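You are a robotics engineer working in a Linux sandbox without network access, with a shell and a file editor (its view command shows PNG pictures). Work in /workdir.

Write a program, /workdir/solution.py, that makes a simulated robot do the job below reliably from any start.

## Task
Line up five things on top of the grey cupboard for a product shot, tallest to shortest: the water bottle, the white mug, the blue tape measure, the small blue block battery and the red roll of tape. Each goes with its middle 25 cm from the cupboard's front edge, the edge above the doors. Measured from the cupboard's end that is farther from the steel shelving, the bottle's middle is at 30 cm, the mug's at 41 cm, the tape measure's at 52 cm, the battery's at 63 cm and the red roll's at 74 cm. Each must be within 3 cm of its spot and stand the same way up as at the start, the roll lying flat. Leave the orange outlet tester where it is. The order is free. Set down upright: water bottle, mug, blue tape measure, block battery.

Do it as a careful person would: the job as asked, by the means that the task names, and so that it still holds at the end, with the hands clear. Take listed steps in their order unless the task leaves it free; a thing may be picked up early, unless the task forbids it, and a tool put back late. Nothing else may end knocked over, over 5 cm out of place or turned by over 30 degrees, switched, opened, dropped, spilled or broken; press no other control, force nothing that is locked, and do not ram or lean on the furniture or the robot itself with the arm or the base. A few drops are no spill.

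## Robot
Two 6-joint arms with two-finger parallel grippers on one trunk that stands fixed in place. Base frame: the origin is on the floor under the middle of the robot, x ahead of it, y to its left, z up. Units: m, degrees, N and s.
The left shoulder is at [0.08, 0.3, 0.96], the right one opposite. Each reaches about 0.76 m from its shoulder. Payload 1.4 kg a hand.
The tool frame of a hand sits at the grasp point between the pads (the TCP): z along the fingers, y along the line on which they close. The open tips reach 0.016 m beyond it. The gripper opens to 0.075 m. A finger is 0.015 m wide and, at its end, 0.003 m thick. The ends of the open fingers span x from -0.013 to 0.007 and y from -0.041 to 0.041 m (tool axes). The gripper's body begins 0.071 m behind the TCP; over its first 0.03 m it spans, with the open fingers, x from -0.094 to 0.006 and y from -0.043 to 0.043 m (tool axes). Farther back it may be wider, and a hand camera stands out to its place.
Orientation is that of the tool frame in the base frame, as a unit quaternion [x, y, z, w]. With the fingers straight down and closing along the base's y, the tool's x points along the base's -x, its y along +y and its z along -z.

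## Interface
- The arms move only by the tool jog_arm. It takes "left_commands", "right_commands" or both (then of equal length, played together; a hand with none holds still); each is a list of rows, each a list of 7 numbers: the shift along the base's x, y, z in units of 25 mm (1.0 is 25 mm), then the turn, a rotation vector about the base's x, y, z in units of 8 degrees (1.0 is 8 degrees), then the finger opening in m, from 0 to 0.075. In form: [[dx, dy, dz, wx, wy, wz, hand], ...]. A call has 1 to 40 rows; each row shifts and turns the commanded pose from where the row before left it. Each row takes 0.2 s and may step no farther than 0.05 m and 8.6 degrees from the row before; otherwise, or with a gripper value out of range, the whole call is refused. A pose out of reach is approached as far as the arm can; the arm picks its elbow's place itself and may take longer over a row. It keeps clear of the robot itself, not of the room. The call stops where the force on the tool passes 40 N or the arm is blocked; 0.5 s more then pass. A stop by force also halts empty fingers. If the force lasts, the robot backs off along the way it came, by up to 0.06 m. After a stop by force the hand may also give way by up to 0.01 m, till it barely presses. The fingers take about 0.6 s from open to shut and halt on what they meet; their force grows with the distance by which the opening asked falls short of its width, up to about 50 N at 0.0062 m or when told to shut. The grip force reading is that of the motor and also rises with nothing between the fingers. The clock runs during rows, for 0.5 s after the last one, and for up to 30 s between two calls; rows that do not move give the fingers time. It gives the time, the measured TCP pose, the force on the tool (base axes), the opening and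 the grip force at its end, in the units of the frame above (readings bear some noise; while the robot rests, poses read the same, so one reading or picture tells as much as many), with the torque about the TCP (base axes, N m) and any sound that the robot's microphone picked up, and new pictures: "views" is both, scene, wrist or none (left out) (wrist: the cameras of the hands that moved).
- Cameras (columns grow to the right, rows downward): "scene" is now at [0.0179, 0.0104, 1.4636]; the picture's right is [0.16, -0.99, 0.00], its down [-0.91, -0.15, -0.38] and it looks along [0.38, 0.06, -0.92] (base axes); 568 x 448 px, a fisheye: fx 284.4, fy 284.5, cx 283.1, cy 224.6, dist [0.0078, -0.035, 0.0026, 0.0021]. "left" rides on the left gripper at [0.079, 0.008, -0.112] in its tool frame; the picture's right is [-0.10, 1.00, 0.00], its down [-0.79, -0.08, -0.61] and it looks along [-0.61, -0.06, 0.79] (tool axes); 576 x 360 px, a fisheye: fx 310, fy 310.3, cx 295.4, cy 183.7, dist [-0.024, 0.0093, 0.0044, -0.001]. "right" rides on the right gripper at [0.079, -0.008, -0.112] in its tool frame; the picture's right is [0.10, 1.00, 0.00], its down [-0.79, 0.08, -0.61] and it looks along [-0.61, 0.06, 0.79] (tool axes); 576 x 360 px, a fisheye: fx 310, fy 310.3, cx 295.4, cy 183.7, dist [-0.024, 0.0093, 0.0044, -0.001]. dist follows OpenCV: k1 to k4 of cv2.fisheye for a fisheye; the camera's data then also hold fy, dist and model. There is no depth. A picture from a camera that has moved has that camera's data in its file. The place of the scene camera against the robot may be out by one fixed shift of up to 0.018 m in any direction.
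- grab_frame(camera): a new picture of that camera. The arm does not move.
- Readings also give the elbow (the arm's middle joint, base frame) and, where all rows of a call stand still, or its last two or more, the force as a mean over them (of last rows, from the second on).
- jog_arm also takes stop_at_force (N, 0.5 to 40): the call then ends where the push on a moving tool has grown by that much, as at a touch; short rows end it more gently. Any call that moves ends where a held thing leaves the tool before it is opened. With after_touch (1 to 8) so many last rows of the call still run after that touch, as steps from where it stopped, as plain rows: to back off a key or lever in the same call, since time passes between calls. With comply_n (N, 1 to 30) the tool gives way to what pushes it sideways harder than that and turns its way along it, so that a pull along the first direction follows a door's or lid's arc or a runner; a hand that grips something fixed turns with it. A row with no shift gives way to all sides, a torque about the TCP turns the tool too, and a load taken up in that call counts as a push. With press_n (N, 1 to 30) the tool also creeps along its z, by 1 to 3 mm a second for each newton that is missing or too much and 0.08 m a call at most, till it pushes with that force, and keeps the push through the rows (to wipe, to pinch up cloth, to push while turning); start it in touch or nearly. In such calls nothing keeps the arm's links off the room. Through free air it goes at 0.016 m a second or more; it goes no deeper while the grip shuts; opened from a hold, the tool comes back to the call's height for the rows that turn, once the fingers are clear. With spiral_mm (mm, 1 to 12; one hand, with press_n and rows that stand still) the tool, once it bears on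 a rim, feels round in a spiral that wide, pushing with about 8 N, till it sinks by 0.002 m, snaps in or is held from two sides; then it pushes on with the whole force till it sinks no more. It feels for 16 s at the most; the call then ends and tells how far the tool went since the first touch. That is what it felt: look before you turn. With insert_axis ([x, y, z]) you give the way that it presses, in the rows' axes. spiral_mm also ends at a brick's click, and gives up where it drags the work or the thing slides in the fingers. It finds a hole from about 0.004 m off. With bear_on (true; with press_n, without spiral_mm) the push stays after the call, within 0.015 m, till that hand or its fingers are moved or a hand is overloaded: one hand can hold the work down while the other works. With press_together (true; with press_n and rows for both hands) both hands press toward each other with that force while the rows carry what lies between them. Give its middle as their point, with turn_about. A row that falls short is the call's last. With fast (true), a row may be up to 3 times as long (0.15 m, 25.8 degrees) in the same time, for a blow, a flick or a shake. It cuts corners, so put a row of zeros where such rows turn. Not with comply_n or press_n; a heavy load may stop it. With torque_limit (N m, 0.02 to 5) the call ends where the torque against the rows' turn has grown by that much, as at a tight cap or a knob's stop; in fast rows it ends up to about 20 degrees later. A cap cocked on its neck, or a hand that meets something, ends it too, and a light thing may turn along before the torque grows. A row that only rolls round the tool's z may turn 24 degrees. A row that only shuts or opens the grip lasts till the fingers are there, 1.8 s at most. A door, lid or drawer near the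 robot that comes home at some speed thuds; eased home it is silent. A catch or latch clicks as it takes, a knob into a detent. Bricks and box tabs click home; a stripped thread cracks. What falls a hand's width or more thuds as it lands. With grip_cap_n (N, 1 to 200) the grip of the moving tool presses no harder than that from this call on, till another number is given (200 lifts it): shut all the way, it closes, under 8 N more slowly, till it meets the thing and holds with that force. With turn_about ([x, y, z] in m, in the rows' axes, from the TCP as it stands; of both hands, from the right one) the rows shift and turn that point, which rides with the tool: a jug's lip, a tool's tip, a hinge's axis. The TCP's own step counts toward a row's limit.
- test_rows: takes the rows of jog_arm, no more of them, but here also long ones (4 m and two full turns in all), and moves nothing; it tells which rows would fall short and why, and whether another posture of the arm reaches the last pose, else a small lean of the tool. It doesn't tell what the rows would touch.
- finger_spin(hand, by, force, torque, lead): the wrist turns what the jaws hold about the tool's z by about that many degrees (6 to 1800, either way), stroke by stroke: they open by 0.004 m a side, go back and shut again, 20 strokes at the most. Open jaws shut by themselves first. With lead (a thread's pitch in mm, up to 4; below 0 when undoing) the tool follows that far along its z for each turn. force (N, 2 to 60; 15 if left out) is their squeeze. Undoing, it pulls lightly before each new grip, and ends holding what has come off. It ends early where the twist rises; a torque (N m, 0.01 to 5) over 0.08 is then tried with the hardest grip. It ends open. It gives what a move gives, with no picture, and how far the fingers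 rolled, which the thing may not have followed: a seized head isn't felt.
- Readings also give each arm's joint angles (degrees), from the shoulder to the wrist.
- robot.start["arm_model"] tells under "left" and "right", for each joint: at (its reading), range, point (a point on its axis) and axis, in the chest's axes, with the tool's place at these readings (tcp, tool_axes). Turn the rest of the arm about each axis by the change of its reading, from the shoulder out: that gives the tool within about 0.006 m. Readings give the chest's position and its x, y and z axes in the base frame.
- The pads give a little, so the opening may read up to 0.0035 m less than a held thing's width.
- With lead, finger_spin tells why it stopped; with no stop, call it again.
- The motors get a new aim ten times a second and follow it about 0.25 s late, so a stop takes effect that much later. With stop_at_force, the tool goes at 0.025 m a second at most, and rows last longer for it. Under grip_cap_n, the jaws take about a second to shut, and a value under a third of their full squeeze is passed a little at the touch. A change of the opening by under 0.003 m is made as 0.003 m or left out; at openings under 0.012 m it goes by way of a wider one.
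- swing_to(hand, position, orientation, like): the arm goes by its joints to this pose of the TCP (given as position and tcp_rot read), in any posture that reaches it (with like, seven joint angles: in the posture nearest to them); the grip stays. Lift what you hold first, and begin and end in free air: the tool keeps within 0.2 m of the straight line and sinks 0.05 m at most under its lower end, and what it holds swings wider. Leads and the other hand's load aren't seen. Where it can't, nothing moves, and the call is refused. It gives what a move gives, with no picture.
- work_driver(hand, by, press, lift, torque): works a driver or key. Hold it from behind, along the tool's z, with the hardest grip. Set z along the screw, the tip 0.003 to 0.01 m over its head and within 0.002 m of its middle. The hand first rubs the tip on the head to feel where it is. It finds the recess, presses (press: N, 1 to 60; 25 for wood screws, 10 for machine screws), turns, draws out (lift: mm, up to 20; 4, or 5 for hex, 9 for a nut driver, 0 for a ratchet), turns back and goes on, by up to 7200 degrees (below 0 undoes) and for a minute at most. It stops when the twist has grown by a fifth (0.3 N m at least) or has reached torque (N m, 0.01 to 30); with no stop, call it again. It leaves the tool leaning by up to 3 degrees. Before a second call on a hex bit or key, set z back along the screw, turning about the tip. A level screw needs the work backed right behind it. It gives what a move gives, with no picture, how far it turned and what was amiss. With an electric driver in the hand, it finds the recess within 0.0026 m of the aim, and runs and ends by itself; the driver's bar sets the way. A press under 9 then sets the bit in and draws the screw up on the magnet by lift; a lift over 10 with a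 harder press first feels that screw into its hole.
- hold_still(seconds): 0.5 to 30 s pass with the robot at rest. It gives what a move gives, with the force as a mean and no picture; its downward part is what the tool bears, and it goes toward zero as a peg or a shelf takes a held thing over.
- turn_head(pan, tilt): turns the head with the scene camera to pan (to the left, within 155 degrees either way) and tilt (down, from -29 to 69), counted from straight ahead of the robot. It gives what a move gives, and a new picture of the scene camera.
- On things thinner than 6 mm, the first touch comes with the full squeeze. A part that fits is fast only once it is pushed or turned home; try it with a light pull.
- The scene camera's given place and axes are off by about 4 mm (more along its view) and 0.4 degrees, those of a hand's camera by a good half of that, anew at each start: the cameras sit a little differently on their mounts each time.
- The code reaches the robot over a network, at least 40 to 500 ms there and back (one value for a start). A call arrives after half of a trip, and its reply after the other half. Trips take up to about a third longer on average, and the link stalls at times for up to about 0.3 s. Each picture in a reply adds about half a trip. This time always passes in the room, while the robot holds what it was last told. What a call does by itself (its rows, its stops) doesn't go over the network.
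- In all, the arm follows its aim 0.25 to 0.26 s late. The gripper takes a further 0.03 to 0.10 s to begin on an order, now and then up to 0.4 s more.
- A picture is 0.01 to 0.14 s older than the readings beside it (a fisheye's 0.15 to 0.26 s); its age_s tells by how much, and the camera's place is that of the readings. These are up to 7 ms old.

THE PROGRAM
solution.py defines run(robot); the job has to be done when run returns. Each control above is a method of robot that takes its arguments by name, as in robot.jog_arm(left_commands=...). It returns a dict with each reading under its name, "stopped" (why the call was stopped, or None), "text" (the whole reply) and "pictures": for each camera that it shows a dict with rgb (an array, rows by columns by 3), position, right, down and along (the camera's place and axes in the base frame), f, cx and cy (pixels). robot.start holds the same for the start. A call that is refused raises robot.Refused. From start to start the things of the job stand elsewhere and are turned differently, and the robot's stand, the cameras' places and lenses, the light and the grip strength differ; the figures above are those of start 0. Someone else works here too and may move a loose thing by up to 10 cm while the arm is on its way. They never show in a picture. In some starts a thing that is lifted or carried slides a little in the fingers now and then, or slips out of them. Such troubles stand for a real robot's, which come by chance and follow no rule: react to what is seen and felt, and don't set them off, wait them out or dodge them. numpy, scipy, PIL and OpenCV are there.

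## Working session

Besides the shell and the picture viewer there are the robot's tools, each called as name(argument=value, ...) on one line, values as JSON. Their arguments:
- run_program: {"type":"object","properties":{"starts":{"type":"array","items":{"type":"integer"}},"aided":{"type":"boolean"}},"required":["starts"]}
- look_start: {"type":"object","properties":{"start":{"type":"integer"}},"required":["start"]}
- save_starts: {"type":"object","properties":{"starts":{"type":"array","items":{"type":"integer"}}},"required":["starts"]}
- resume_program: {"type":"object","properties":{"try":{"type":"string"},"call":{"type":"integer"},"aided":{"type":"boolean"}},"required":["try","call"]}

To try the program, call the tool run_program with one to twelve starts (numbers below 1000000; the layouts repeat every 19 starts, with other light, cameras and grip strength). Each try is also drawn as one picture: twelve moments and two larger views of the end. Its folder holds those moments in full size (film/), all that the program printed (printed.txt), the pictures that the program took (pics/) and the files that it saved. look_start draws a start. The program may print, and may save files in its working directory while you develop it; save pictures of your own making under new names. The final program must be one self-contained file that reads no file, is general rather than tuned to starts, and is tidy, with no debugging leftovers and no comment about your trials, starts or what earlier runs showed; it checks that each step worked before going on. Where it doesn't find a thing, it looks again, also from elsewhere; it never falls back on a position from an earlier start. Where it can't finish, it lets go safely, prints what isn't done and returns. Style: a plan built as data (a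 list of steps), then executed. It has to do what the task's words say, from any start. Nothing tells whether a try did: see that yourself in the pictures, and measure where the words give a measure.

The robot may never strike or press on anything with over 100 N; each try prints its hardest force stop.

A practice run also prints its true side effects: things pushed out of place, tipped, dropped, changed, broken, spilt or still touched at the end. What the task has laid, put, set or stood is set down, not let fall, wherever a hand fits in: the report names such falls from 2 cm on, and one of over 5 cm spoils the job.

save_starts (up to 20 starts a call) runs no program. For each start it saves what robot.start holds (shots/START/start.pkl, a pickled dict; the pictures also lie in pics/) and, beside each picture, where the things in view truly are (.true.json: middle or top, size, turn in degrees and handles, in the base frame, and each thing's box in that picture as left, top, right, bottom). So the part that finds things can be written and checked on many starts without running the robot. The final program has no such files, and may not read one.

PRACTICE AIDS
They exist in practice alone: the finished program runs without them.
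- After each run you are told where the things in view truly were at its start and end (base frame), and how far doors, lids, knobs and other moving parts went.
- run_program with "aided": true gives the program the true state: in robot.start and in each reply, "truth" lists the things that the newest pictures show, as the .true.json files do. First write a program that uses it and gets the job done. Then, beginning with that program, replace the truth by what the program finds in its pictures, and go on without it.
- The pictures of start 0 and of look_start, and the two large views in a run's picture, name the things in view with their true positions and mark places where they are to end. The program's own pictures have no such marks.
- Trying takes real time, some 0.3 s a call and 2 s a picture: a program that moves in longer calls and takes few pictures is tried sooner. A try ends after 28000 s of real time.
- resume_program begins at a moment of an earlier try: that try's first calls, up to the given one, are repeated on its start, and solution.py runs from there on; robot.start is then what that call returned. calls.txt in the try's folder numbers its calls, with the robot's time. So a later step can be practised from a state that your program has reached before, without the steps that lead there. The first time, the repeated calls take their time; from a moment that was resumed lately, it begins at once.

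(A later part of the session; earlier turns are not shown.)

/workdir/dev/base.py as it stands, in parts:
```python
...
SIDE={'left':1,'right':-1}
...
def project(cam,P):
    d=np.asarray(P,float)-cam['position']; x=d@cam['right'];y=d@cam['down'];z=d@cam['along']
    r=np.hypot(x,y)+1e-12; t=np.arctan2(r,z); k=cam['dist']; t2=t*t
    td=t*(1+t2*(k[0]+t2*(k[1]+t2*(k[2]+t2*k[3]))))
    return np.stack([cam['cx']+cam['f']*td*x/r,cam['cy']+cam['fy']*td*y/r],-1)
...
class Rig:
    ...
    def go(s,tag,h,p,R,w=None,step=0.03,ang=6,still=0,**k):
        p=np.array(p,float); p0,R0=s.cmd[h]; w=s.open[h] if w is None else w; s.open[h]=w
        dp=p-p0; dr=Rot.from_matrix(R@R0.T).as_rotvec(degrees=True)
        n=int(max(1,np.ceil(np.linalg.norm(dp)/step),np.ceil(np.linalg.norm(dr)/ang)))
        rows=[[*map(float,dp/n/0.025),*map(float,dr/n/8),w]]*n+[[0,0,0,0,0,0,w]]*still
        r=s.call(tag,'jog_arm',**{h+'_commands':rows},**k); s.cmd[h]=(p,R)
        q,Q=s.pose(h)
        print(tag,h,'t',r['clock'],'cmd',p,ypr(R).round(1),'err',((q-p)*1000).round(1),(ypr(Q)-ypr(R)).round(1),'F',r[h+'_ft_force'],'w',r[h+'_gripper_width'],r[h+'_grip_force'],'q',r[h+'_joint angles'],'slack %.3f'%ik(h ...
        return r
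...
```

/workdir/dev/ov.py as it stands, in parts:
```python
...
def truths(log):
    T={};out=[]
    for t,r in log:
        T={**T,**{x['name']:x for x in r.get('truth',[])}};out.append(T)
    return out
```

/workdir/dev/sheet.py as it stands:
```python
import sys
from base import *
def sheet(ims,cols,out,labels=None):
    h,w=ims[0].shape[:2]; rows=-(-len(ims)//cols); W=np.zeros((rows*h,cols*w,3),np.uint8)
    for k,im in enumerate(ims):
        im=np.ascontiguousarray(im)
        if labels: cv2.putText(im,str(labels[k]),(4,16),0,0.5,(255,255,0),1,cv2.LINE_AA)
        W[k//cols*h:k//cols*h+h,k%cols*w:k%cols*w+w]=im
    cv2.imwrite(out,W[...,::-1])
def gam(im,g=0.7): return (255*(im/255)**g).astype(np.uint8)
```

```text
cal right t 32.6 cmd [ 0.38 -0.12  1.02] [35. 45. -0.] err [-0.6 -0.9  4.3] [ 0.  -0.3  0.1] F [0.3, -0.5, 1.4] w 0.075 0.1 q [27.5, -9.8, 0.0, 112.5, 32.2, 84.7, -5.3] slack 0.182 None
cal right t 35.2 cmd [ 0.39 -0.3   0.95] [ 5. 40.  0.] err [-0.7  0.6  3.1] [-0.  -0.1 -0.4] F [0.1, -0.2, 2.1] w 0.075 0.0 q [-1.9, -19.8, 0.0, 139.0, 10.9, 84.8, -4.7] slack 0.280 None
cal right t 37.5 cmd [ 0.38 -0.47  1.  ] [10. 50.  0.] err [-2.9  1.6 -0.6] [-1.3 -0.1 -1. ] F [-2.4, 3.6, -2.0] w 0.075 0.1 q [-36.2, -1.5, 0.0, 106.4, 44.4, 62.9, -38.4] slack 0.155 None
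cal right t 39.9 cmd [ 0.55 -0.42  1.02] [20. 55.  0.] err [-1.5  0.6  4.4] [-0.3 -0.6 -0.4] F [-2.1, 0.8, -0.6] w 0.075 0.0 q [-18.0, 36.1, 0.0, 50.1, 64.2, 69.2, -32.5] slack 0.024 None
cal right t 41.9 cmd [ 0.62  -0.5    1.025] [15. 33.  0.] err [-2.1  1.2  3. ] [-0.3  0.2 -0.9] F [-1.4, 0.9, 0.7] w 0.075 0.0 q [-27.0, 42.4, 0.0, 50.0, 38.8, 56.3, -26.9] slack 0.025 None
cal right t 44.2 cmd [ 0.69 -0.36  1.04] [ 0. 28.  0.] err [-3.8  1.3  4.8] [ 0.5 -0.   0.1] F [-10.1, -0.1, -3.3] w 0.075 0.1 q [-6.8, 39.5, 0.0, 56.7, 21.9, 83.6, -3.3] slack 0.035 None
back right t 47.0 cmd [ 0.4  -0.35  1.08] [ 0. 40.  0.] err [3.3 1.7 2.3] [-0.4 -0.6 -0.1] F [4.0, -0.4, 2.6] w 0.075 0.0 q [-11.0, -16.6, 0.0, 107.4, 39.1, 81.8, -6.9] slack 0.164 None
park right t 49.1 cmd [ 0.24 -0.43  1.05] [-32.  45.   0.] err [ 1.  -0.3  1.8] [-0.1 -0.4 -0.1] F [1.5, 0.8, 1.2] w 0.075 0.1 q [-38.1, -40.6, 0.0, 123.1, 52.2, 85.7, -4.3] slack 0.218 None

start 7: the program ran to its end; ended at 51 s after 22 calls; force stops 0; side effects: none; picture: runs/005_start7/film.png
truly, at the start (base frame, m): water bottle middle [0.627, 0.045, 0.986], turned -40.0 degrees; gear cupboard top top [0.683, -0.2, 0.88], turned -90.0 degrees; mug middle [0.54, -0.159, 0.927], turned 0.0 degrees; tape measure middle [0.607, -0.415, 0.913], turned 0.0 degrees; block battery middle [0.578, -0.475, 0.904], turned -166.0 degrees; insulating tape middle [0.58, -0.25, 0.889], turned 0.0 degrees; outlet tester middle [0.56, 0.184, 0.894], turned 0.0 degrees; right gear cupboard door middle [0.457, -0.449, 0.68], turned to 0.0 degrees (shut 0.0, open 108.0); left gear cupboard door middle [0.457, 0.049, 0.68], turned to 0.0 degrees (shut 0.0, open 108.0); lid middle [0.627, 0.045, 1.09], turned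 -40.0 degrees
truly, at the end (base frame, m): water bottle middle [0.627, 0.045, 0.986], turned -40.0 degrees; gear cupboard top top [0.683, -0.2, 0.88], turned -90.0 degrees; mug middle [0.54, -0.159, 0.927], turned 0.0 degrees; tape measure middle [0.607, -0.415, 0.913], turned 0.0 degrees; block battery middle [0.578, -0.475, 0.904], turned -166.0 degrees; insulating tape middle [0.58, -0.25, 0.889], turned 0.0 degrees; outlet tester middle [0.56, 0.184, 0.894], turned 0.0 degrees; right gear cupboard door middle [0.457, -0.449, 0.68], turned to 0.0 degrees (shut 0.0, open 108.0)
truly, parts that move: right gear cupboard door turns from 0 (shut) to 108 (open) degrees: 0 at the start, 0 to 0 on the way, 0 at the end; left gear cupboard door turns from 0 (shut) to 108 (open) degrees: 0 at the start, 0 to 0 on the way, 0 at the end
[-12.6, -12.2, 0.0, 131.5, 21.8, 56.0, -35.0] slack 0.249 None
cal left t 21.0 cmd [0.55 0.3  1.  ] [-45.  45.   0.] err [-1.9  2.3  1.8] [ 0.9 -0.   0.6] F [-5.7, -1.2, -2.9] w 0.075 0.1 q [-8.3, 27.0, 0.0, 72.5, 49.1, 55.9, -43.1] slack 0.064 None
cal left t 23.4 cmd [0.7  0.28 1.  ] [-40.  20.  -0.] err [-0.8  4.   6. ] [ 0.8 -0.3  0.6] F [-0.3, 0.3, -0.8] w 0.075 0.0 q [-7.9, 48.1, 0.0, 55.2, 14.4, 46.4, -20.5] slack 0.033 None
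back left t 26.4 cmd [0.4  0.35 1.08] [ 0. 40.  0.] err [ 1.4 -2.1  1.9] [-0.6 -0.4  0. ] F [3.1, 0.0, 2.3] w 0.075 0.2 q [-11.5, -16.8, 0.0, 107.5, 39.4, 80.8, -7.8] slack 0.164 None
park left t 28.6 cmd [0.24 0.43 1.05] [32. 45. -0.] err [2.3 0.7 1.6] [-0.3 -0.5  0.1] F [2.3, 0.5, 4.2] w 0.075 0.0 q [-38.1, -40.5, 0.0, 123.3, 51.8, 85.5, -4.5] slack 0.218 None
cal right t 31.6 cmd [ 0.36 -0.25  1.05] [20. 60. -0.] err [-2.  -1.9 -0.1] [-1.2 -0.3 -0.4] F [-3.1, -0.5, -3.3] w 0.075 0.0 q [7.5, -9.9, 0.0, 100.0, 60.1, 84.3, -10.2] slack 0.137 None
cal right t 33.8 cmd [ 0.38 -0.12  1.02] [35. 45. -0.] err [-2.  -1.   5.7] [ 0.1 -0.4 -0.1] F [-0.1, -0.6, 2.5] w 0.075 0.0 q [27.6, -10.2, 0.0, 112.6, 32.4, 84.7, -5.4] slack 0.182 None
cal right t 36.4 cmd [ 0.39 -0.3   0.95] [ 5. 40.  0.] err [-1.6 -0.4  1.5] [ 0.1  0.2 -0.2] F [2.8, -0.2, 1.1] w 0.075 0.0 q [-2.1, -19.7, 0.0, 139.2, 11.0, 84.6, -4.9] slack 0.280 None
cal right t 38.8 cmd [ 0.38 -0.47  1.  ] [10. 50.  0.] err [-1.7  2.2  0.8] [-0.8  0.3 -0.7] F [-2.0, 3.4, -2.1] w 0.075 0.0 q [-36.0, -1.1, 0.0, 105.6, 45.1, 63.0, -38.4] slack 0.155 None
cal right t 41.2 cmd [ 0.55 -0.42  1.02] [20. 55.  0.] err [-3.2  0.7  4.8] [-0.  -0.6 -0.4] F [-7.5, 1.5, -4.5] w 0.075 0.0 q [-18.0, 35.9, 0.0, 50.2, 64.5, 69.2, -32.7] slack 0.024 None
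cal right t 43.2 cmd [ 0.62  -0.5    1.025] [15. 33.  0.] err [-1.3  2.6  4.1] [-0.5  0.2 -0.9] F [-6.4, 4.3, -1.7] w 0.075 0.1 q [-26.7, 42.3, 0.0, 50.0, 38.8, 56.5, -26.6] slack 0.025 None
cal right t 45.6 cmd [ 0.69 -0.36  1.04] [ 0. 28.  0.] err [-1.2  1.3  6.7] [ 0.2 -0.5 -0.4] F [-6.4, 0.0, -0.7] w 0.075 0.0 q [-6.7, 40.0, 0.0, 55.9, 21.8, 83.9, -3.6] slack 0.035 None
back right t 48.4 cmd [ 0.4  -0.35  1.08] [ 0. 40.  0.] err [ 2.7  0.9 -0.2] [-0.4 -0.6 -0.1] F [0.5, 0.4, 0.3] w 0.075 0.0 q [-11.3, -16.7, 0.0, 108.1, 38.6, 81.6, -7.1] slack 0.164 None
park right t 50.5 cmd [ 0.24 -0.43  1.05] [-32.  45.   0.] err [ 1.  -0.7  2.4] [ 0.3 -0.7 -0.3] F [-2.0, -1.4, -2.3] w 0.075 0.0 q [-38.4, -40.7, 0.0, 123.1, 52.2, 85.3, -4.9] slack 0.218 None

start 8: the program ran to its end; ended at 50 s after 22 calls; force stops 0; side effects: none; picture: runs/005_start8/film.png
truly, at the start (base frame, m): water bottle middle [0.649, -0.053, 0.986], turned -148.0 degrees; gear cupboard top top [0.683, -0.2, 0.88], turned -90.0 degrees; mug middle [0.526, -0.1, 0.927], turned 0.0 degrees; tape measure middle [0.619, -0.396, 0.913], turned 0.0 degrees; block battery middle [0.537, -0.455, 0.904], turned -26.0 degrees; insulating tape middle [0.597, -0.258, 0.889], turned 10.0 degrees; outlet tester middle [0.56, 0.184, 0.894], turned 0.0 degrees; right gear cupboard door middle [0.457, -0.449, 0.68], turned to 0.0 degrees (shut 0.0, open 108.0); left gear cupboard door middle [0.457, 0.049, 0.68], turned to 0.0 degrees (shut 0.0, open 108.0); lid middle [0.649, -0.053, 1.09], turned -148.0 degrees
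truly, at the end (base frame, m): water bottle middle [0.649, -0.053, 0.986], turned -148.0 degrees; gear cupboard top top [0.683, -0.2, 0.88], turned -90.0 degrees; mug middle [0.526, -0.1, 0.927], turned 0.0 degrees; tape measure middle [0.619, -0.396, 0.913], turned 0.0 degrees; block battery middle [0.537, -0.455, 0.904], turned -26.0 degrees; insulating tape middle [0.597, -0.258, 0.889], turned 10.0 degrees; outlet tester middle [0.56, 0.184, 0.894], turned 0.0 degrees; right gear cupboard door middle [0.457, -0.449, 0.68], turned to 0.0 degrees (shut 0.0, open 108.0)
truly, parts that move: right gear cupboard door turns from 0 (shut) to 108 (open) degrees: 0 at the start, 0 to 0 on the way, 0 at the end; left gear cupboard door turns from 0 (shut) to 108 (open) degrees: 0 at the start, 0 to 0 on the way, 0 at the end
q [-12.7, -12.8, 0.0, 132.2, 21.8, 56.1, -35.1] slack 0.249 None
cal left t 20.7 cmd [0.55 0.3  1.  ] [-45.  45.   0.] err [0.8 3.  0.6] [ 1.2 -0.3  0.5] F [-6.4, -1.6, -2.3] w 0.0751 0.0 q [-8.4, 27.5, 0.0, 72.3, 48.5, 55.9, -42.7] slack 0.064 None
cal left t 23.1 cmd [0.7  0.28 1.  ] [-40.  20.  -0.] err [0.4 2.5 2.8] [ 0.8 -0.3  0.6] F [0.4, 1.2, 1.7] w 0.0751 0.1 q [-7.7, 48.4, 0.0, 55.3, 14.0, 46.6, -20.5] slack 0.033 None
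back left t 26.1 cmd [0.4  0.35 1.08] [ 0. 40.  0.] err [ 1.6 -0.9  2.7] [-0.7 -0.6 -0.1] F [3.8, 0.1, 2.3] w 0.0751 0.0 q [-11.9, -16.8, 0.0, 107.5, 39.3, 80.3, -7.9] slack 0.164 None
park left t 28.2 cmd [0.24 0.43 1.05] [32. 45. -0.] err [ 0.9 -1.7  3. ] [-0.3 -0.7  0.3] F [3.6, -1.7, 3.7] w 0.0751 0.1 q [-37.7, -41.1, 0.0, 123.1, 52.4, 85.6, -4.4] slack 0.218 None
cal right t 31.1 cmd [ 0.36 -0.25  1.05] [20. 60. -0.] err [-2.1  0.  -2. ] [-0.8 -0.1 -0.1] F [-2.6, -0.3, -2.1] w 0.0751 0.0 q [7.8, -9.8, 0.0, 100.2, 59.9, 84.4, -9.9] slack 0.137 None
cal right t 33.3 cmd [ 0.38 -0.12  1.02] [35. 45. -0.] err [ 0.6 -0.6  3.2] [-0.1 -0.3 -0.1] F [-0.7, -0.3, 2.2] w 0.0751 0.0 q [27.5, -9.6, 0.0, 112.6, 31.9, 84.7, -5.3] slack 0.182 None
cal right t 35.9 cmd [ 0.39 -0.3   0.95] [ 5. 40.  0.] err [-0.9  0.3  0.4] [-0.2  0.4  0.1] F [2.5, -0.9, 0.9] w 0.0751 0.1 q [-1.9, -19.2, 0.0, 139.0, 10.8, 84.9, -4.2] slack 0.280 None
cal right t 38.4 cmd [ 0.38 -0.47  1.  ] [10. 50.  0.] err [-3.3  1.4  1. ] [-0.9  0.1 -0.7] F [-3.1, 3.4, -1.5] w 0.0751 0.0 q [-36.3, -1.4, 0.0, 105.9, 45.0, 62.8, -38.5] slack 0.155 None
cal right t 40.8 cmd [ 0.55 -0.42  1.02] [20. 55.  0.] err [-0.4  0.3  2.8] [-0.5 -0.8 -0.7] F [-6.2, 1.3, -3.0] w 0.0751 0.0 q [-18.0, 36.1, 0.0, 50.5, 63.6, 69.2, -32.6] slack 0.024 None
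cal right t 42.8 cmd [ 0.62  -0.5    1.025] [15. 33.  0.] err [-4.   3.  -0.4] [-0.   0.8  0.1] F [-5.3, 3.2, -2.4] w 0.0751 0.1 q [-26.9, 42.3, 0.0, 50.5, 39.2, 56.3, -26.4] slack 0.025 None
cal right t 45.2 cmd [ 0.69 -0.36  1.04] [ 0. 28.  0.] err [-5.   0.6  3.3] [0.6 0.2 0.1] F [-6.1, 0.0, -1.0] w 0.0751 0.1 q [-7.0, 39.3, 0.0, 57.3, 21.8, 83.3, -3.5] slack 0.035 None
back right t 48.0 cmd [ 0.4  -0.35  1.08] [ 0. 40.  0.] err [2.9 0.2 1.3] [-0.5 -0.6 -0.1] F [3.7, 0.9, 1.9] w 0.0751 0.1 q [-11.4, -16.5, 0.0, 107.5, 39.0, 81.7, -7.0] slack 0.164 None
park right t 50.1 cmd [ 0.24 -0.43  1.05] [-32.  45.   0.] err [ 2.3 -2.9  2.4] [-0.7 -0.7 -0.3] F [2.3, 1.0, 3.8] w 0.0751 0.1 q [-38.3, -40.2, 0.0, 123.0, 51.8, 85.9, -4.3] slack 0.218 None

start 9: the program ran to its end; ended at 48 s after 22 calls; force stops 0; side effects: none; picture: runs/005_start9/film.png
truly, at the start (base frame, m): water bottle middle [0.513, -0.095, 0.986], turned 140.0 degrees; gear cupboard top top [0.683, -0.2, 0.88], turned -90.0 degrees; mug middle [0.63, -0.128, 0.927], turned 0.0 degrees; tape measure middle [0.539, -0.434, 0.913], turned 0.0 degrees; block battery middle [0.482, -0.487, 0.904], turned 108.0 degrees; insulating tape middle [0.63, -0.244, 0.889], turned -10.0 degrees; outlet tester middle [0.56, 0.184, 0.894], turned 0.0 degrees; right gear cupboard door middle [0.457, -0.449, 0.68], turned to 0.0 degrees (shut 0.0, open 108.0); lid middle [0.513, -0.095, 1.09], turned 140.0 degrees; left gear cupboard door middle [0.457, 0.049, 0.68], turned to 0.0 degrees (shut 0.0, open 108.0)
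truly, at the end (base frame, m): water bottle middle [0.513, -0.095, 0.986], turned 140.0 degrees; gear cupboard top top [0.683, -0.2, 0.88], turned -90.0 degrees; mug middle [0.63, -0.128, 0.927], turned 0.0 degrees; tape measure middle [0.539, -0.434, 0.913], turned 0.0 degrees; block battery middle [0.482, -0.487, 0.904], turned 108.0 degrees; insulating tape middle [0.63, -0.244, 0.889], turned -10.0 degrees; right gear cupboard door middle [0.457, -0.449, 0.68], turned to 0.0 degrees (shut 0.0, open 108.0); lid middle [0.513, -0.095, 1.09], turned 140.0 degrees; outlet tester middle [0.56, 0.184, 0.894], turned 0.0 degrees
truly, parts that move: right gear cupboard door turns from 0 (shut) to 108 (open) degrees: 0 at the start, 0 to 0 on the way, 0 at the end; left gear cupboard door turns from 0 (shut) to 108 (open) degrees: 0 at the start, 0 to 0 on the way, 0 at the end
-12.8, -12.1, 0.0, 131.8, 21.3, 55.8, -34.9] slack 0.249 None
cal left t 19.8 cmd [0.55 0.3  1.  ] [-45.  45.   0.] err [-3.6  1.2  1.7] [ 0.6 -0.1 -0. ] F [-5.4, -1.5, -1.0] w 0.0751 0.1 q [-8.3, 26.8, 0.0, 73.0, 49.0, 55.7, -42.8] slack 0.064 None
cal left t 22.1 cmd [0.7  0.28 1.  ] [-40.  20.  -0.] err [-2.7  2.1  2.9] [0.2 0.2 0.4] F [-5.9, 0.1, -0.4] w 0.0751 0.2 q [-7.7, 47.9, 0.0, 55.9, 14.6, 46.3, -21.0] slack 0.033 None
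back left t 25.0 cmd [0.4  0.35 1.08] [ 0. 40.  0.] err [ 3.5 -0.6  3.5] [-0.9 -0.9 -0.2] F [3.0, 0.0, 1.4] w 0.0751 0.2 q [-11.8, -16.5, 0.0, 107.2, 39.1, 80.2, -7.9] slack 0.164 None
park left t 27.1 cmd [0.24 0.43 1.05] [32. 45. -0.] err [1.4 1.4 3.9] [ 0.5 -0.7 -0.2] F [2.3, 1.1, 1.8] w 0.0751 0.2 q [-38.2, -40.5, 0.0, 122.7, 52.3, 85.9, -3.9] slack 0.218 None
cal right t 29.9 cmd [ 0.36 -0.25  1.05] [20. 60. -0.] err [-0.7 -1.4 -0.5] [-1.1 -0.  -0.7] F [-1.2, -0.4, -1.5] w 0.0751 0.0 q [7.7, -9.3, 0.0, 99.5, 60.3, 84.4, -10.5] slack 0.137 None
cal right t 32.0 cmd [ 0.38 -0.12  1.02] [35. 45. -0.] err [-0.7 -0.2  3.9] [0.3 0.  0.4] F [-0.3, -1.0, 1.5] w 0.0751 0.1 q [27.5, -9.6, 0.0, 112.2, 32.6, 84.5, -5.2] slack 0.182 None
cal right t 34.5 cmd [ 0.39 -0.3   0.95] [ 5. 40.  0.] err [-0.7  0.7  1. ] [-0.3  0.3 -0.1] F [3.0, 0.6, 0.9] w 0.0751 0.1 q [-1.9, -19.4, 0.0, 139.0, 10.8, 84.9, -4.4] slack 0.280 None
cal right t 36.8 cmd [ 0.38 -0.47  1.  ] [10. 50.  0.] err [-3.3  1.2  1.2] [-0.2  0.2 -0.1] F [-2.8, 2.2, -1.4] w 0.0751 0.1 q [-36.5, -1.0, 0.0, 105.4, 45.6, 62.4, -38.8] slack 0.155 None
cal right t 39.1 cmd [ 0.55 -0.42  1.02] [20. 55.  0.] err [-2.9  1.2  5.4] [-0.4 -0.7 -0.8] F [-4.5, 0.7, -1.8] w 0.0751 0.1 q [-17.9, 35.7, 0.0, 50.6, 64.1, 69.2, -32.7] slack 0.024 None
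cal right t 41.0 cmd [ 0.62  -0.5    1.025] [15. 33.  0.] err [-2.3  2.5  2.4] [-0.5  0.4 -0.5] F [-6.2, 3.2, -2.5] w 0.0751 0.0 q [-26.8, 42.4, 0.0, 50.1, 38.9, 56.5, -26.4] slack 0.025 None
cal right t 43.4 cmd [ 0.69 -0.36  1.04] [ 0. 28.  0.] err [-3.9  1.   2.4] [ 0.3  0.2 -0.1] F [-3.4, 0.1, -0.4] w 0.0751 0.1 q [-6.8, 39.5, 0.0, 57.3, 21.5, 83.8, -3.4] slack 0.035 None
back right t 46.0 cmd [ 0.4  -0.35  1.08] [ 0. 40.  0.] err [ 1.6 -0.2 -0.1] [-0.3 -0.4 -0.3] F [2.1, -0.9, 2.9] w 0.0751 0.2 q [-11.6, -16.8, 0.0, 108.0, 38.9, 81.4, -7.6] slack 0.164 None
park right t 48.2 cmd [ 0.24 -0.43  1.05] [-32.  45.   0.] err [1.1 0.  2.4] [-0.1 -0.7 -0.2] F [-1.0, 0.0, -2.5] w 0.0751 0.1 q [-38.0, -40.9, 0.0, 123.2, 52.1, 85.8, -4.3] slack 0.218 None

start 10: the program ran to its end; ended at 47 s after 22 calls; force stops 0; side effects: none; picture: runs/005_start10/film.png
truly, at the start (base frame, m): water bottle middle [0.66, 0.068, 0.986], turned 19.0 degrees; gear cupboard top top [0.683, -0.2, 0.88], turned -90.0 degrees; mug middle [0.661, -0.107, 0.927], turned 0.0 degrees; tape measure middle [0.599, -0.307, 0.913], turned 0.0 degrees; block battery middle [0.677, -0.467, 0.904], turned -130.0 degrees; insulating tape middle [0.554, -0.237, 0.889], turned -109.0 degrees; outlet tester middle [0.56, 0.184, 0.894], turned 0.0 degrees; right gear cupboard door middle [0.457, -0.449, 0.68], turned to 0.0 degrees (shut 0.0, open 108.0); left gear cupboard door middle [0.457, 0.049, 0.68], turned to 0.0 degrees (shut 0.0, open 108.0); lid middle [0.66, 0.068, 1.09], turned 19.0 degrees
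truly, at the end (base frame, m): water bottle middle [0.66, 0.068, 0.986], turned 19.0 degrees; gear cupboard top top [0.683, -0.2, 0.88], turned -90.0 degrees; mug middle [0.661, -0.107, 0.927], turned 0.0 degrees; tape measure middle [0.599, -0.307, 0.913], turned 0.0 degrees; block battery middle [0.677, -0.467, 0.904], turned -130.0 degrees; insulating tape middle [0.554, -0.237, 0.889], turned -109.0 degrees; right gear cupboard door middle [0.457, -0.449, 0.68], turned to 0.0 degrees (shut 0.0, open 108.0); outlet tester middle [0.56, 0.184, 0.894], turned 0.0 degrees
truly, parts that move: right gear cupboard door turns from 0 (shut) to 108 (open) degrees: 0 at the start, 0 to 0 on the way, 0 at the end; left gear cupboard door turns from 0 (shut) to 108 (open) degrees: 0 at the start, 0 to 0 on the way, 0 at the end
2.5, -12.4, 0.0, 131.3, 22.0, 55.8, -35.0] slack 0.249 None
cal left t 19.4 cmd [0.55 0.3  1.  ] [-45.  45.   0.] err [-0.5  2.3  1.8] [ 0.8 -0.1  0.5] F [2.3, -0.2, 0.4] w 0.0751 0.1 q [-8.3, 27.5, 0.0, 71.9, 49.3, 55.8, -43.1] slack 0.064 None
cal left t 21.6 cmd [0.7  0.28 1.  ] [-40.  20.  -0.] err [-2.5  2.9  2.5] [0.6 0.4 0.3] F [-6.6, -0.6, -1.1] w 0.0751 0.1 q [-7.7, 48.0, 0.0, 55.6, 15.0, 46.7, -20.9] slack 0.033 None
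back left t 24.4 cmd [0.4  0.35 1.08] [ 0. 40.  0.] err [ 2.7 -0.1  1.1] [-0.6 -0.6  0. ] F [3.2, 0.7, 2.5] w 0.0751 0.0 q [-11.9, -16.6, 0.0, 107.7, 38.9, 80.5, -8.0] slack 0.164 None
park left t 26.4 cmd [0.24 0.43 1.05] [32. 45. -0.] err [0.5 0.5 3.5] [ 0.1 -0.7  0.2] F [3.5, -0.7, 3.6] w 0.0751 0.1 q [-38.2, -40.8, 0.0, 122.9, 52.4, 85.7, -4.4] slack 0.218 None
cal right t 29.2 cmd [ 0.36 -0.25  1.05] [20. 60. -0.] err [-1.8 -2.1  0.3] [-0.5 -0.1 -0. ] F [-3.6, -0.7, -2.6] w 0.0751 0.1 q [7.3, -9.6, 0.0, 99.6, 60.5, 83.9, -10.7] slack 0.137 None
cal right t 31.3 cmd [ 0.38 -0.12  1.02] [35. 45. -0.] err [-0.7 -0.3  3.9] [ 0.3 -0.2  0.2] F [0.3, -1.7, 1.3] w 0.0751 0.0 q [27.6, -9.7, 0.0, 112.5, 32.3, 84.6, -5.2] slack 0.182 None
cal right t 33.7 cmd [ 0.39 -0.3   0.95] [ 5. 40.  0.] err [ 1.1 -0.8  2.4] [-0.2  0.  -0.2] F [1.5, 0.8, 1.7] w 0.0751 0.0 q [-2.2, -19.2, 0.0, 138.7, 10.7, 84.5, -4.7] slack 0.280 None
cal right t 36.0 cmd [ 0.38 -0.47  1.  ] [10. 50.  0.] err [-2.8  2.  -1. ] [-0.7  0.2 -0.6] F [-3.8, 2.5, -1.6] w 0.0751 0.1 q [-36.2, -1.1, 0.0, 106.0, 44.9, 62.8, -38.6] slack 0.155 None
cal right t 38.2 cmd [ 0.55 -0.42  1.02] [20. 55.  0.] err [-2.8 -0.1  2.1] [ 0.1 -0.2 -0.3] F [-6.4, 0.8, -2.8] w 0.0751 0.0 q [-18.1, 36.5, 0.0, 49.9, 64.7, 69.1, -32.9] slack 0.024 None
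cal right t 40.0 cmd [ 0.62  -0.5    1.025] [15. 33.  0.] err [-2.6  2.9  1.2] [-0.3  0.6 -0.6] F [-3.1, 3.1, 0.2] w 0.0751 0.2 q [-26.8, 42.4, 0.0, 50.2, 39.1, 56.5, -26.6] slack 0.025 None
cal right t 42.3 cmd [ 0.69 -0.36  1.04] [ 0. 28.  0.] err [-3.4  0.4  3.1] [ 0.3  0.2 -0.3] F [-5.3, 0.4, -1.3] w 0.0751 0.0 q [-6.8, 39.8, 0.0, 56.5, 22.0, 83.8, -3.7] slack 0.035 None
back right t 44.9 cmd [ 0.4  -0.35  1.08] [ 0. 40.  0.] err [ 2.4 -0.9  2.6] [-0.3 -0.4 -0. ] F [3.5, 0.9, 3.8] w 0.0751 0.1 q [-11.8, -16.5, 0.0, 107.2, 39.4, 81.0, -7.5] slack 0.164 None
park right t 46.9 cmd [ 0.24 -0.43  1.05] [-32.  45.   0.] err [-0.2 -0.7  2.5] [-0.2 -0.4 -0.3] F [0.5, -0.1, 4.1] w 0.0751 0.0 q [-38.5, -40.8, 0.0, 123.0, 52.5, 85.5, -4.7] slack 0.218 None

start 11: the program ran to its end; ended at 48 s after 22 calls; force stops 0; side effects: none; picture: runs/005_start11/film.png
truly, at the start (base frame, m): water bottle middle [0.648, 0.003, 0.986], turned -93.0 degrees; gear cupboard top top [0.683, -0.2, 0.88], turned -90.0 degrees; mug middle [0.521, -0.083, 0.927], turned 0.0 degrees; tape measure middle [0.609, -0.356, 0.913], turned 0.0 degrees; block battery middle [0.538, -0.412, 0.904], turned 150.0 degrees; insulating tape middle [0.513, -0.226, 0.889], turned -158.0 degrees; outlet tester middle [0.56, 0.184, 0.894], turned 0.0 degrees; right gear cupboard door middle [0.457, -0.449, 0.68], turned to 0.0 degrees (shut 0.0, open 108.0); left gear cupboard door middle [0.457, 0.049, 0.68], turned to 0.0 degrees (shut 0.0, open 108.0); lid middle [0.648, 0.003, 1.09], turned -93.0 degrees
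truly, at the end (base frame, m): water bottle middle [0.648, 0.003, 0.986], turned -93.0 degrees; gear cupboard top top [0.683, -0.2, 0.88], turned -90.0 degrees; mug middle [0.521, -0.083, 0.927], turned 0.0 degrees; tape measure middle [0.609, -0.356, 0.913], turned 0.0 degrees; block battery middle [0.538, -0.412, 0.904], turned 150.0 degrees; insulating tape middle [0.513, -0.226, 0.889], turned -158.0 degrees; right gear cupboard door middle [0.457, -0.449, 0.68], turned to 0.0 degrees (shut 0.0, open 108.0); outlet tester middle [0.56, 0.184, 0.894], turned 0.0 degrees
truly, parts that move: right gear cupboard door turns from 0 (shut) to 108 (open) degrees: 0 at the start, 0 to 0 on the way, 0 at the end; left gear cupboard door turns from 0 (shut) to 108 (open) degrees: 0 at the start, 0 to 0 on the way, 0 at the end
.075 0.1 q [-12.5, -12.3, 0.0, 131.4, 21.9, 56.0, -35.0] slack 0.249 None
cal left t 20.0 cmd [0.55 0.3  1.  ] [-45.  45.   0.] err [-0.8  1.2  1.8] [ 1.1 -0.3  0.6] F [-5.0, -0.6, -2.5] w 0.075 0.0 q [-8.2, 26.9, 0.0, 72.9, 48.3, 55.9, -42.7] slack 0.064 None
cal left t 22.3 cmd [0.7  0.28 1.  ] [-40.  20.  -0.] err [-1.5  3.   3.6] [0.4 0.2 0.2] F [-5.3, -0.7, -0.6] w 0.075 0.1 q [-7.8, 48.5, 0.0, 54.7, 15.3, 46.3, -20.7] slack 0.033 None
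back left t 25.2 cmd [0.4  0.35 1.08] [ 0. 40.  0.] err [ 2.5 -1.   0.6] [-0.9 -0.3 -0.2] F [3.8, -0.1, 2.8] w 0.075 0.0 q [-11.7, -16.5, 0.0, 107.5, 39.2, 80.4, -7.9] slack 0.164 None
park left t 27.3 cmd [0.24 0.43 1.05] [32. 45. -0.] err [2.  1.4 3.1] [ 0.2 -0.8 -0. ] F [2.6, -0.5, 3.0] w 0.075 0.0 q [-38.2, -40.6, 0.0, 123.0, 52.0, 85.7, -4.2] slack 0.218 None
cal right t 30.1 cmd [ 0.36 -0.25  1.05] [20. 60. -0.] err [-1.3 -1.6 -0.4] [-0.6 -0.2  0.1] F [-2.0, -1.2, -3.0] w 0.075 0.0 q [7.4, -9.5, 0.0, 99.7, 60.2, 84.0, -10.4] slack 0.137 None
cal right t 32.2 cmd [ 0.38 -0.12  1.02] [35. 45. -0.] err [-0.2  0.   5.9] [-0.1 -0.3 -0.2] F [0.1, -0.4, 2.3] w 0.075 0.0 q [27.7, -9.8, 0.0, 112.2, 32.3, 84.9, -5.3] slack 0.182 None
cal right t 34.8 cmd [ 0.39 -0.3   0.95] [ 5. 40.  0.] err [-0.9  1.5  2.3] [ 0.3  0.2 -0.4] F [1.3, 0.6, -0.1] w 0.075 0.0 q [-1.8, -19.6, 0.0, 138.9, 11.1, 84.6, -5.0] slack 0.280 None
cal right t 37.1 cmd [ 0.38 -0.47  1.  ] [10. 50.  0.] err [-1.2  1.6 -0.6] [-0.6  0.1 -0.7] F [-2.5, 3.0, -1.3] w 0.075 0.0 q [-36.1, -0.9, 0.0, 105.8, 44.8, 62.7, -38.7] slack 0.155 None
cal right t 39.4 cmd [ 0.55 -0.42  1.02] [20. 55.  0.] err [-2.   0.2  0.9] [-0.  -0.1 -0.1] F [-8.7, 3.3, -5.2] w 0.075 0.0 q [-18.0, 36.6, 0.0, 49.8, 64.6, 69.3, -32.7] slack 0.024 None
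cal right t 41.3 cmd [ 0.62  -0.5    1.025] [15. 33.  0.] err [-2.3  1.8  5.3] [-0.5  0.2 -0.9] F [-6.5, 3.2, -3.4] w 0.075 0.0 q [-26.9, 42.3, 0.0, 49.7, 39.1, 56.3, -26.7] slack 0.025 None
cal right t 43.6 cmd [ 0.69 -0.36  1.04] [ 0. 28.  0.] err [-3.6  1.3  6.8] [ 0.2 -0.5 -0.4] F [-7.8, 0.5, -1.5] w 0.075 0.0 q [-6.7, 39.3, 0.0, 57.0, 21.4, 84.0, -3.6] slack 0.035 None
back right t 46.4 cmd [ 0.4  -0.35  1.08] [ 0. 40.  0.] err [1.9 0.6 2. ] [-0.1 -0.7  0.1] F [3.7, -0.1, 2.6] w 0.075 0.0 q [-11.5, -16.8, 0.0, 107.7, 39.0, 81.3, -7.2] slack 0.164 None
park right t 48.4 cmd [ 0.24 -0.43  1.05] [-32.  45.   0.] err [1.  0.4 3.6] [ 0.  -0.8 -0.5] F [2.0, 1.1, 2.8] w 0.075 0.1 q [-37.9, -41.0, 0.0, 123.0, 52.3, 85.7, -4.6] slack 0.218 None

start 12: the program ran to its end; ended at 47 s after 22 calls; force stops 0; side effects: none; picture: runs/005_start12/film.png
truly, at the start (base frame, m): water bottle middle [0.578, 0.015, 0.986], turned -62.0 degrees; gear cupboard top top [0.683, -0.15, 0.88], turned -90.0 degrees; mug middle [0.572, -0.086, 0.927], turned 0.0 degrees; tape measure middle [0.65, -0.331, 0.913], turned 0.0 degrees; block battery middle [0.541, -0.475, 0.904], turned 49.0 degrees; insulating tape middle [0.539, -0.194, 0.889], turned -26.0 degrees; outlet tester middle [0.56, 0.234, 0.894], turned 0.0 degrees; right gear cupboard door middle [0.457, -0.399, 0.68], turned to 0.0 degrees (shut 0.0, open 108.0); left gear cupboard door middle [0.457, 0.099, 0.68], turned to 0.0 degrees (shut 0.0, open 108.0); lid middle [0.578, 0.015, 1.09], turned -62.0 degrees
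truly, at the end (base frame, m): water bottle middle [0.578, 0.015, 0.986], turned -62.0 degrees; gear cupboard top top [0.683, -0.15, 0.88], turned -90.0 degrees; mug middle [0.572, -0.086, 0.927], turned 0.0 degrees; tape measure middle [0.65, -0.331, 0.913], turned 0.0 degrees; block battery middle [0.541, -0.475, 0.904], turned 49.0 degrees; insulating tape middle [0.539, -0.194, 0.889], turned -26.0 degrees; outlet tester middle [0.56, 0.234, 0.894], turned 0.0 degrees; right gear cupboard door middle [0.457, -0.399, 0.68], turned to 0.0 degrees (shut 0.0, open 108.0)
truly, parts that move: right gear cupboard door turns from 0 (shut) to 108 (open) degrees: 0 at the start, 0 to 0 on the way, 0 at the end; left gear cupboard door turns from 0 (shut) to 108 (open) degrees: 0 at the start, 0 to 0 on the way, 0 at the end
q [-12.6, -12.5, 0.0, 131.7, 21.5, 55.9, -34.9] slack 0.249 None
cal left t 19.2 cmd [0.55 0.3  1.  ] [-45.  45.   0.] err [-0.8  3.4  1.6] [ 0.6 -0.2  0.3] F [-6.5, -0.2, -2.7] w 0.0749 0.0 q [-8.6, 27.4, 0.0, 72.1, 49.2, 55.5, -43.4] slack 0.064 None
cal left t 21.4 cmd [0.7  0.28 1.  ] [-40.  20.  -0.] err [-2.2  5.4  4.2] [0.6 0.3 0.2] F [-4.0, -0.4, 0.7] w 0.0749 0.0 q [-8.0, 48.3, 0.0, 54.7, 15.6, 46.3, -20.9] slack 0.033 None
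back left t 24.3 cmd [0.4  0.35 1.08] [ 0. 40.  0.] err [2.1 1.5 3.4] [-0.3 -0.9  0.3] F [2.4, -0.2, 2.2] w 0.0749 0.0 q [-12.2, -16.9, 0.0, 107.7, 38.9, 80.3, -8.3] slack 0.164 None
park left t 26.2 cmd [0.24 0.43 1.05] [32. 45. -0.] err [1.5 1.9 3.9] [ 0.  -0.6  0.1] F [0.5, 0.8, 3.4] w 0.0749 0.1 q [-38.5, -40.3, 0.0, 122.6, 52.3, 85.4, -4.6] slack 0.218 None
cal right t 29.0 cmd [ 0.36 -0.25  1.05] [20. 60. -0.] err [-1.9 -0.6  1.8] [-1.1 -0.2 -0.3] F [-3.7, -1.7, -2.3] w 0.0749 0.0 q [7.7, -9.6, 0.0, 99.2, 60.6, 84.3, -10.0] slack 0.137 None
cal right t 31.1 cmd [ 0.38 -0.12  1.02] [35. 45. -0.] err [1.1 0.3 5.9] [-0.  -0.4  0. ] F [-0.1, -0.5, 1.5] w 0.0749 0.1 q [27.5, -9.4, 0.0, 111.9, 32.4, 84.6, -5.2] slack 0.182 None
cal right t 33.5 cmd [ 0.39 -0.3   0.95] [ 5. 40.  0.] err [2.5 1.3 2.2] [-0.2  0.1 -0.5] F [1.7, 0.5, 0.6] w 0.0749 0.1 q [-1.6, -18.8, 0.0, 138.5, 10.6, 85.1, -4.7] slack 0.280 None
cal right t 35.7 cmd [ 0.38 -0.47  1.  ] [10. 50.  0.] err [ 0.3  1.2 -1.2] [-0.7  0.2 -0.2] F [-2.6, 3.1, -2.2] w 0.0749 0.1 q [-35.9, -0.6, 0.0, 105.6, 44.5, 63.0, -38.0] slack 0.155 None
cal right t 38.0 cmd [ 0.55 -0.42  1.02] [20. 55.  0.] err [-1.5  0.4  4.3] [-0.3 -0.9 -0.7] F [-7.3, 3.3, -3.9] w 0.0749 0.1 q [-18.0, 35.9, 0.0, 50.4, 63.9, 69.0, -32.7] slack 0.024 None
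cal right t 39.8 cmd [ 0.62  -0.5    1.025] [15. 33.  0.] err [-2.1  2.6  3.4] [-0.4 -0.  -0.6] F [-3.1, 1.5, -0.8] w 0.0749 0.1 q [-26.9, 42.0, 0.0, 50.7, 38.3, 56.2, -26.4] slack 0.025 None
cal right t 42.0 cmd [ 0.69 -0.36  1.04] [ 0. 28.  0.] err [-1.2 -0.4  6.5] [ 0.6 -0.7 -0.1] F [-4.2, 0.0, -0.3] w 0.0749 0.1 q [-7.0, 40.0, 0.0, 56.0, 21.6, 83.3, -3.6] slack 0.035 None
back right t 44.6 cmd [ 0.4  -0.35  1.08] [ 0. 40.  0.] err [ 1.7 -1.1  0.1] [-0.4 -0.6 -0.1] F [2.9, -0.1, 2.8] w 0.0749 0.1 q [-11.7, -16.8, 0.0, 108.1, 38.7, 81.3, -7.4] slack 0.164 None
park right t 46.6 cmd [ 0.24 -0.43  1.05] [-32.  45.   0.] err [-0.1  0.1  3.8] [-0.3 -0.4 -0.2] F [1.2, 0.6, -0.5] w 0.0749 0.2 q [-38.0, -40.7, 0.0, 122.7, 52.8, 85.9, -4.3] slack 0.218 None
```

```bash
cd /workdir/dev; sed -i "s/^        print(tag,h,'t',r\['clock'\]/        note(tag,h,'t',r['clock']/" base.py; cat >> base.py <<'EOF'
def note(*a):
    with open('notes.txt','a') as f: print(*a,file=f)
EOF
cat > t.py <<'EOF'
from ov import *
ims=[];lab=[]
for s in (3,8,9):
    log=pickle.load(open(f'../runs/005_start{s}/log.pkl','rb'));T=truths(log)
    for i in (8,10,15,16,18,20):
        r=log[i][1]
        for h in SIDE:
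            c=r['pictures'].get(h)
            if c is not None: ims.append(cv2.resize(c['rgb'][::-1,::-1],None,fx=.75,fy=.75,interpolation=cv2.INTER_AREA));lab.append(f'{s} {i} {h}')
print([(i,t) for i,(t,r) in enumerate(log)])
sheet(ims,4,'../pics/z.png',lab)
EOF
python3 t.py
```

```text
[(0, 'start'), (1, 'up'), (2, 'park'), (3, 'up'), (4, 'park'), (5, 'head'), (6, 'head'), (7, 'cal'), (8, 'cal'), (9, 'cal'), (10, 'cal'), (11, 'cal'), (12, 'back'), (13, 'park'), (14, 'cal'), (15, 'cal'), (16, 'cal'), (17, 'cal'), (18, 'cal'), (19, 'cal'), (20, 'cal'), (21, 'back'), (22, 'park')]
```

View /workdir/pics/z.png

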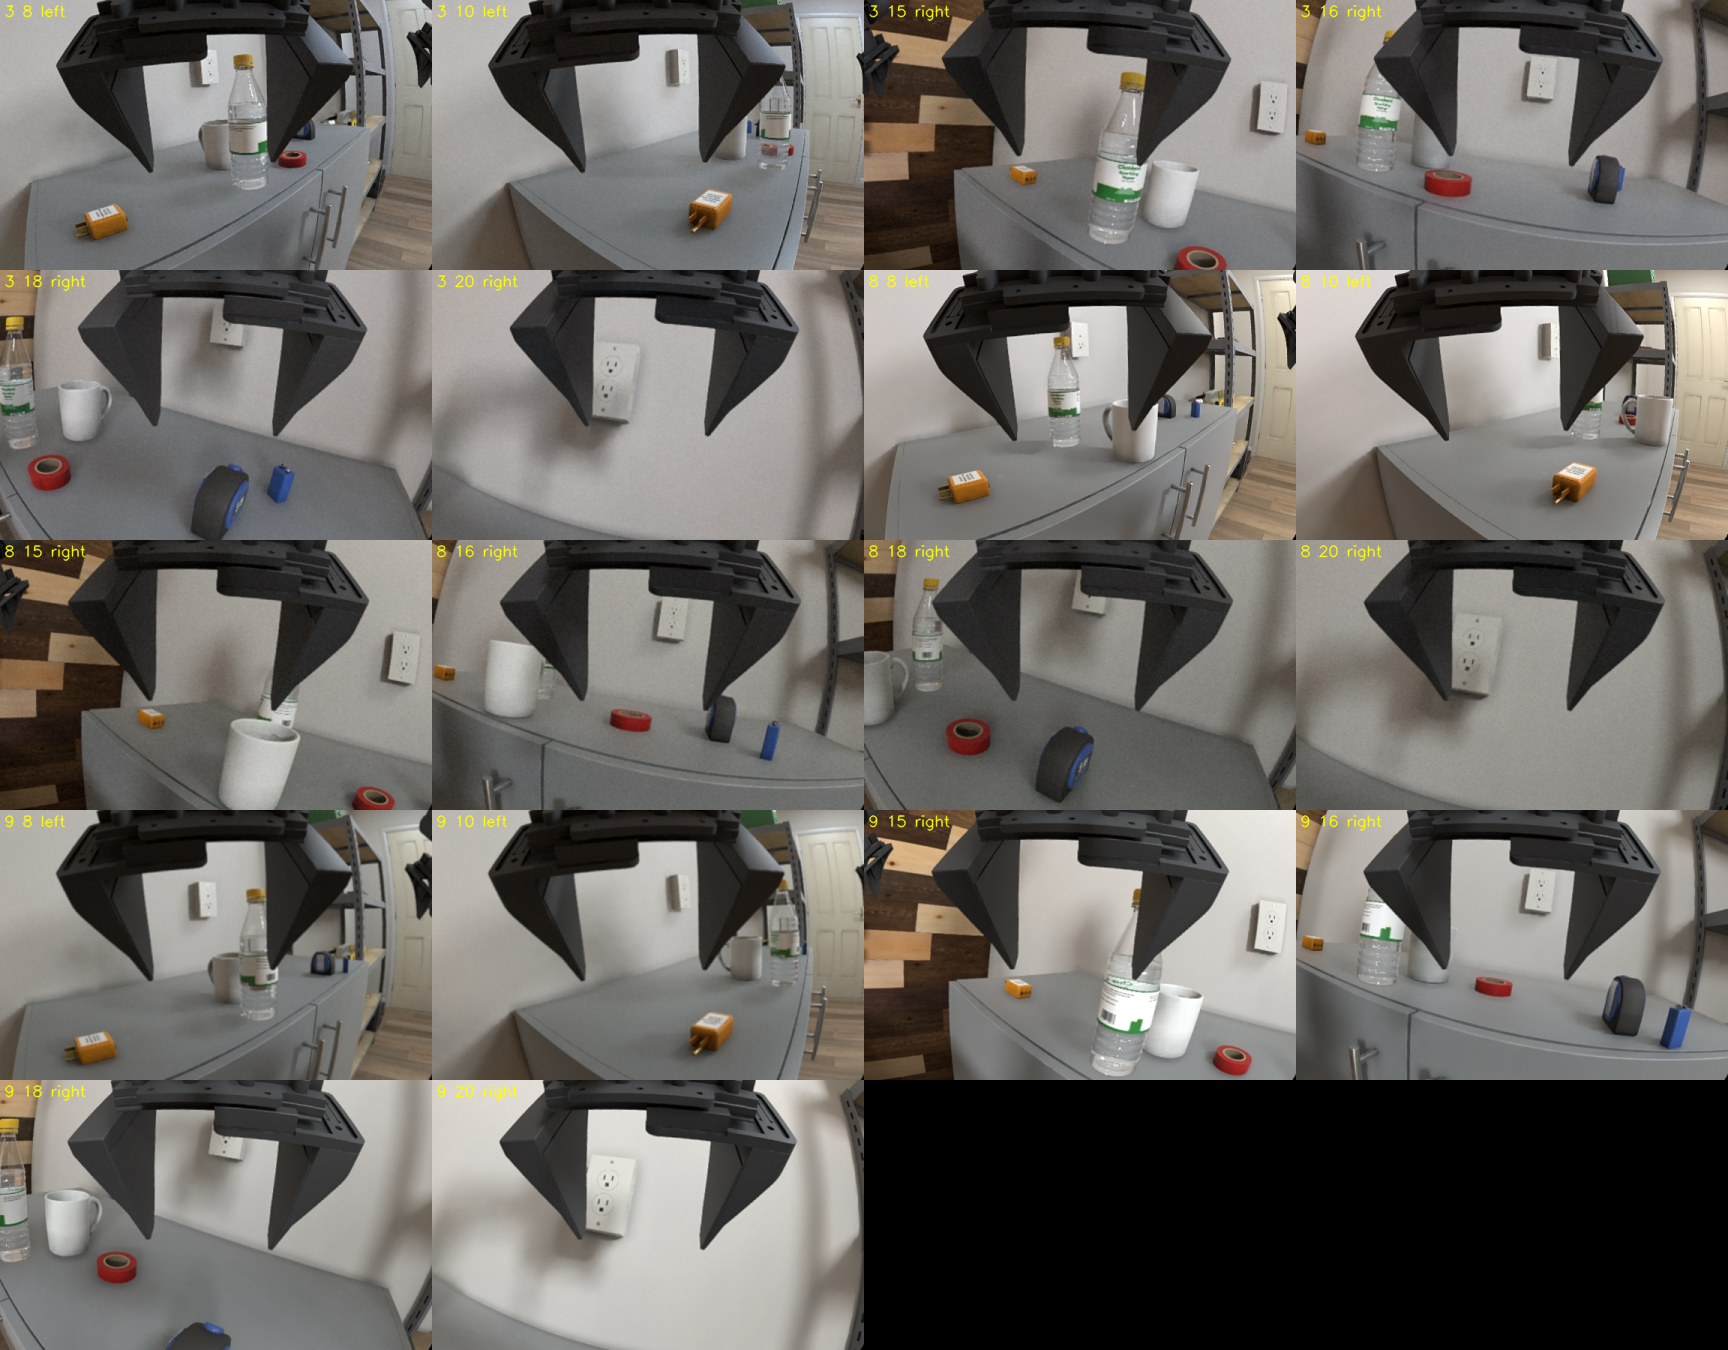

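```bash
cd /workdir/dev; cat > t.py <<'EOF'
from ov import *
log=pickle.load(open('../runs/004_start0/log.pkl','rb'))
ims=[]
BASE=[(0.006,0.0,-0.052),(0.006,0.024,-0.058),(-0.005,0.034,-0.062),(-0.06,0.0,-0.06),(-0.06,0.02,-0.062)]
for i,h in ((9,'left'),(37,'right'),(92,'right'),(42,'right')):
    r=log[i][1];c=r['pictures'][h];p=np.array(r[h+'_position']);R=Rot.from_quat(r[h+'_tcp_rot']).as_matrix()
    s=1.5;im=cv2.resize(gam(c['rgb'],.5),None,fx=s,fy=s)
    px=lambda q:((project(c,p+np.array(q)@R.T)+.5)*s-.5).round().astype(np.int32)
    w=r[h+'_gripper_width']/2
    for sg in (-1,1):
        P=np.array([(0.004,0.001,0.016),(0.005,0.006,0.0),(-0.004,0,0.016),(-0.018,0,0.0)]+BASE);P[:,1]=sg*(P[:,1]+w)
        for q in px(P): cv2.circle(im,tuple(q),2,(255,0,0),-1)
        cv2.polylines(im,[cv2.convexHull(px(P))],True,(0,255,255))
    u=np.linspace(-.08,.08,20);cv2.polylines(im,[px(np.c_[np.full(20,0.006),u,np.full(20,-.058)])],False,(0,255,0))
    ims.append(im[::-1,::-1])
sheet(ims,2,'../pics/z.png')
EOF
python3 t.py
```

```text
(no output)
```

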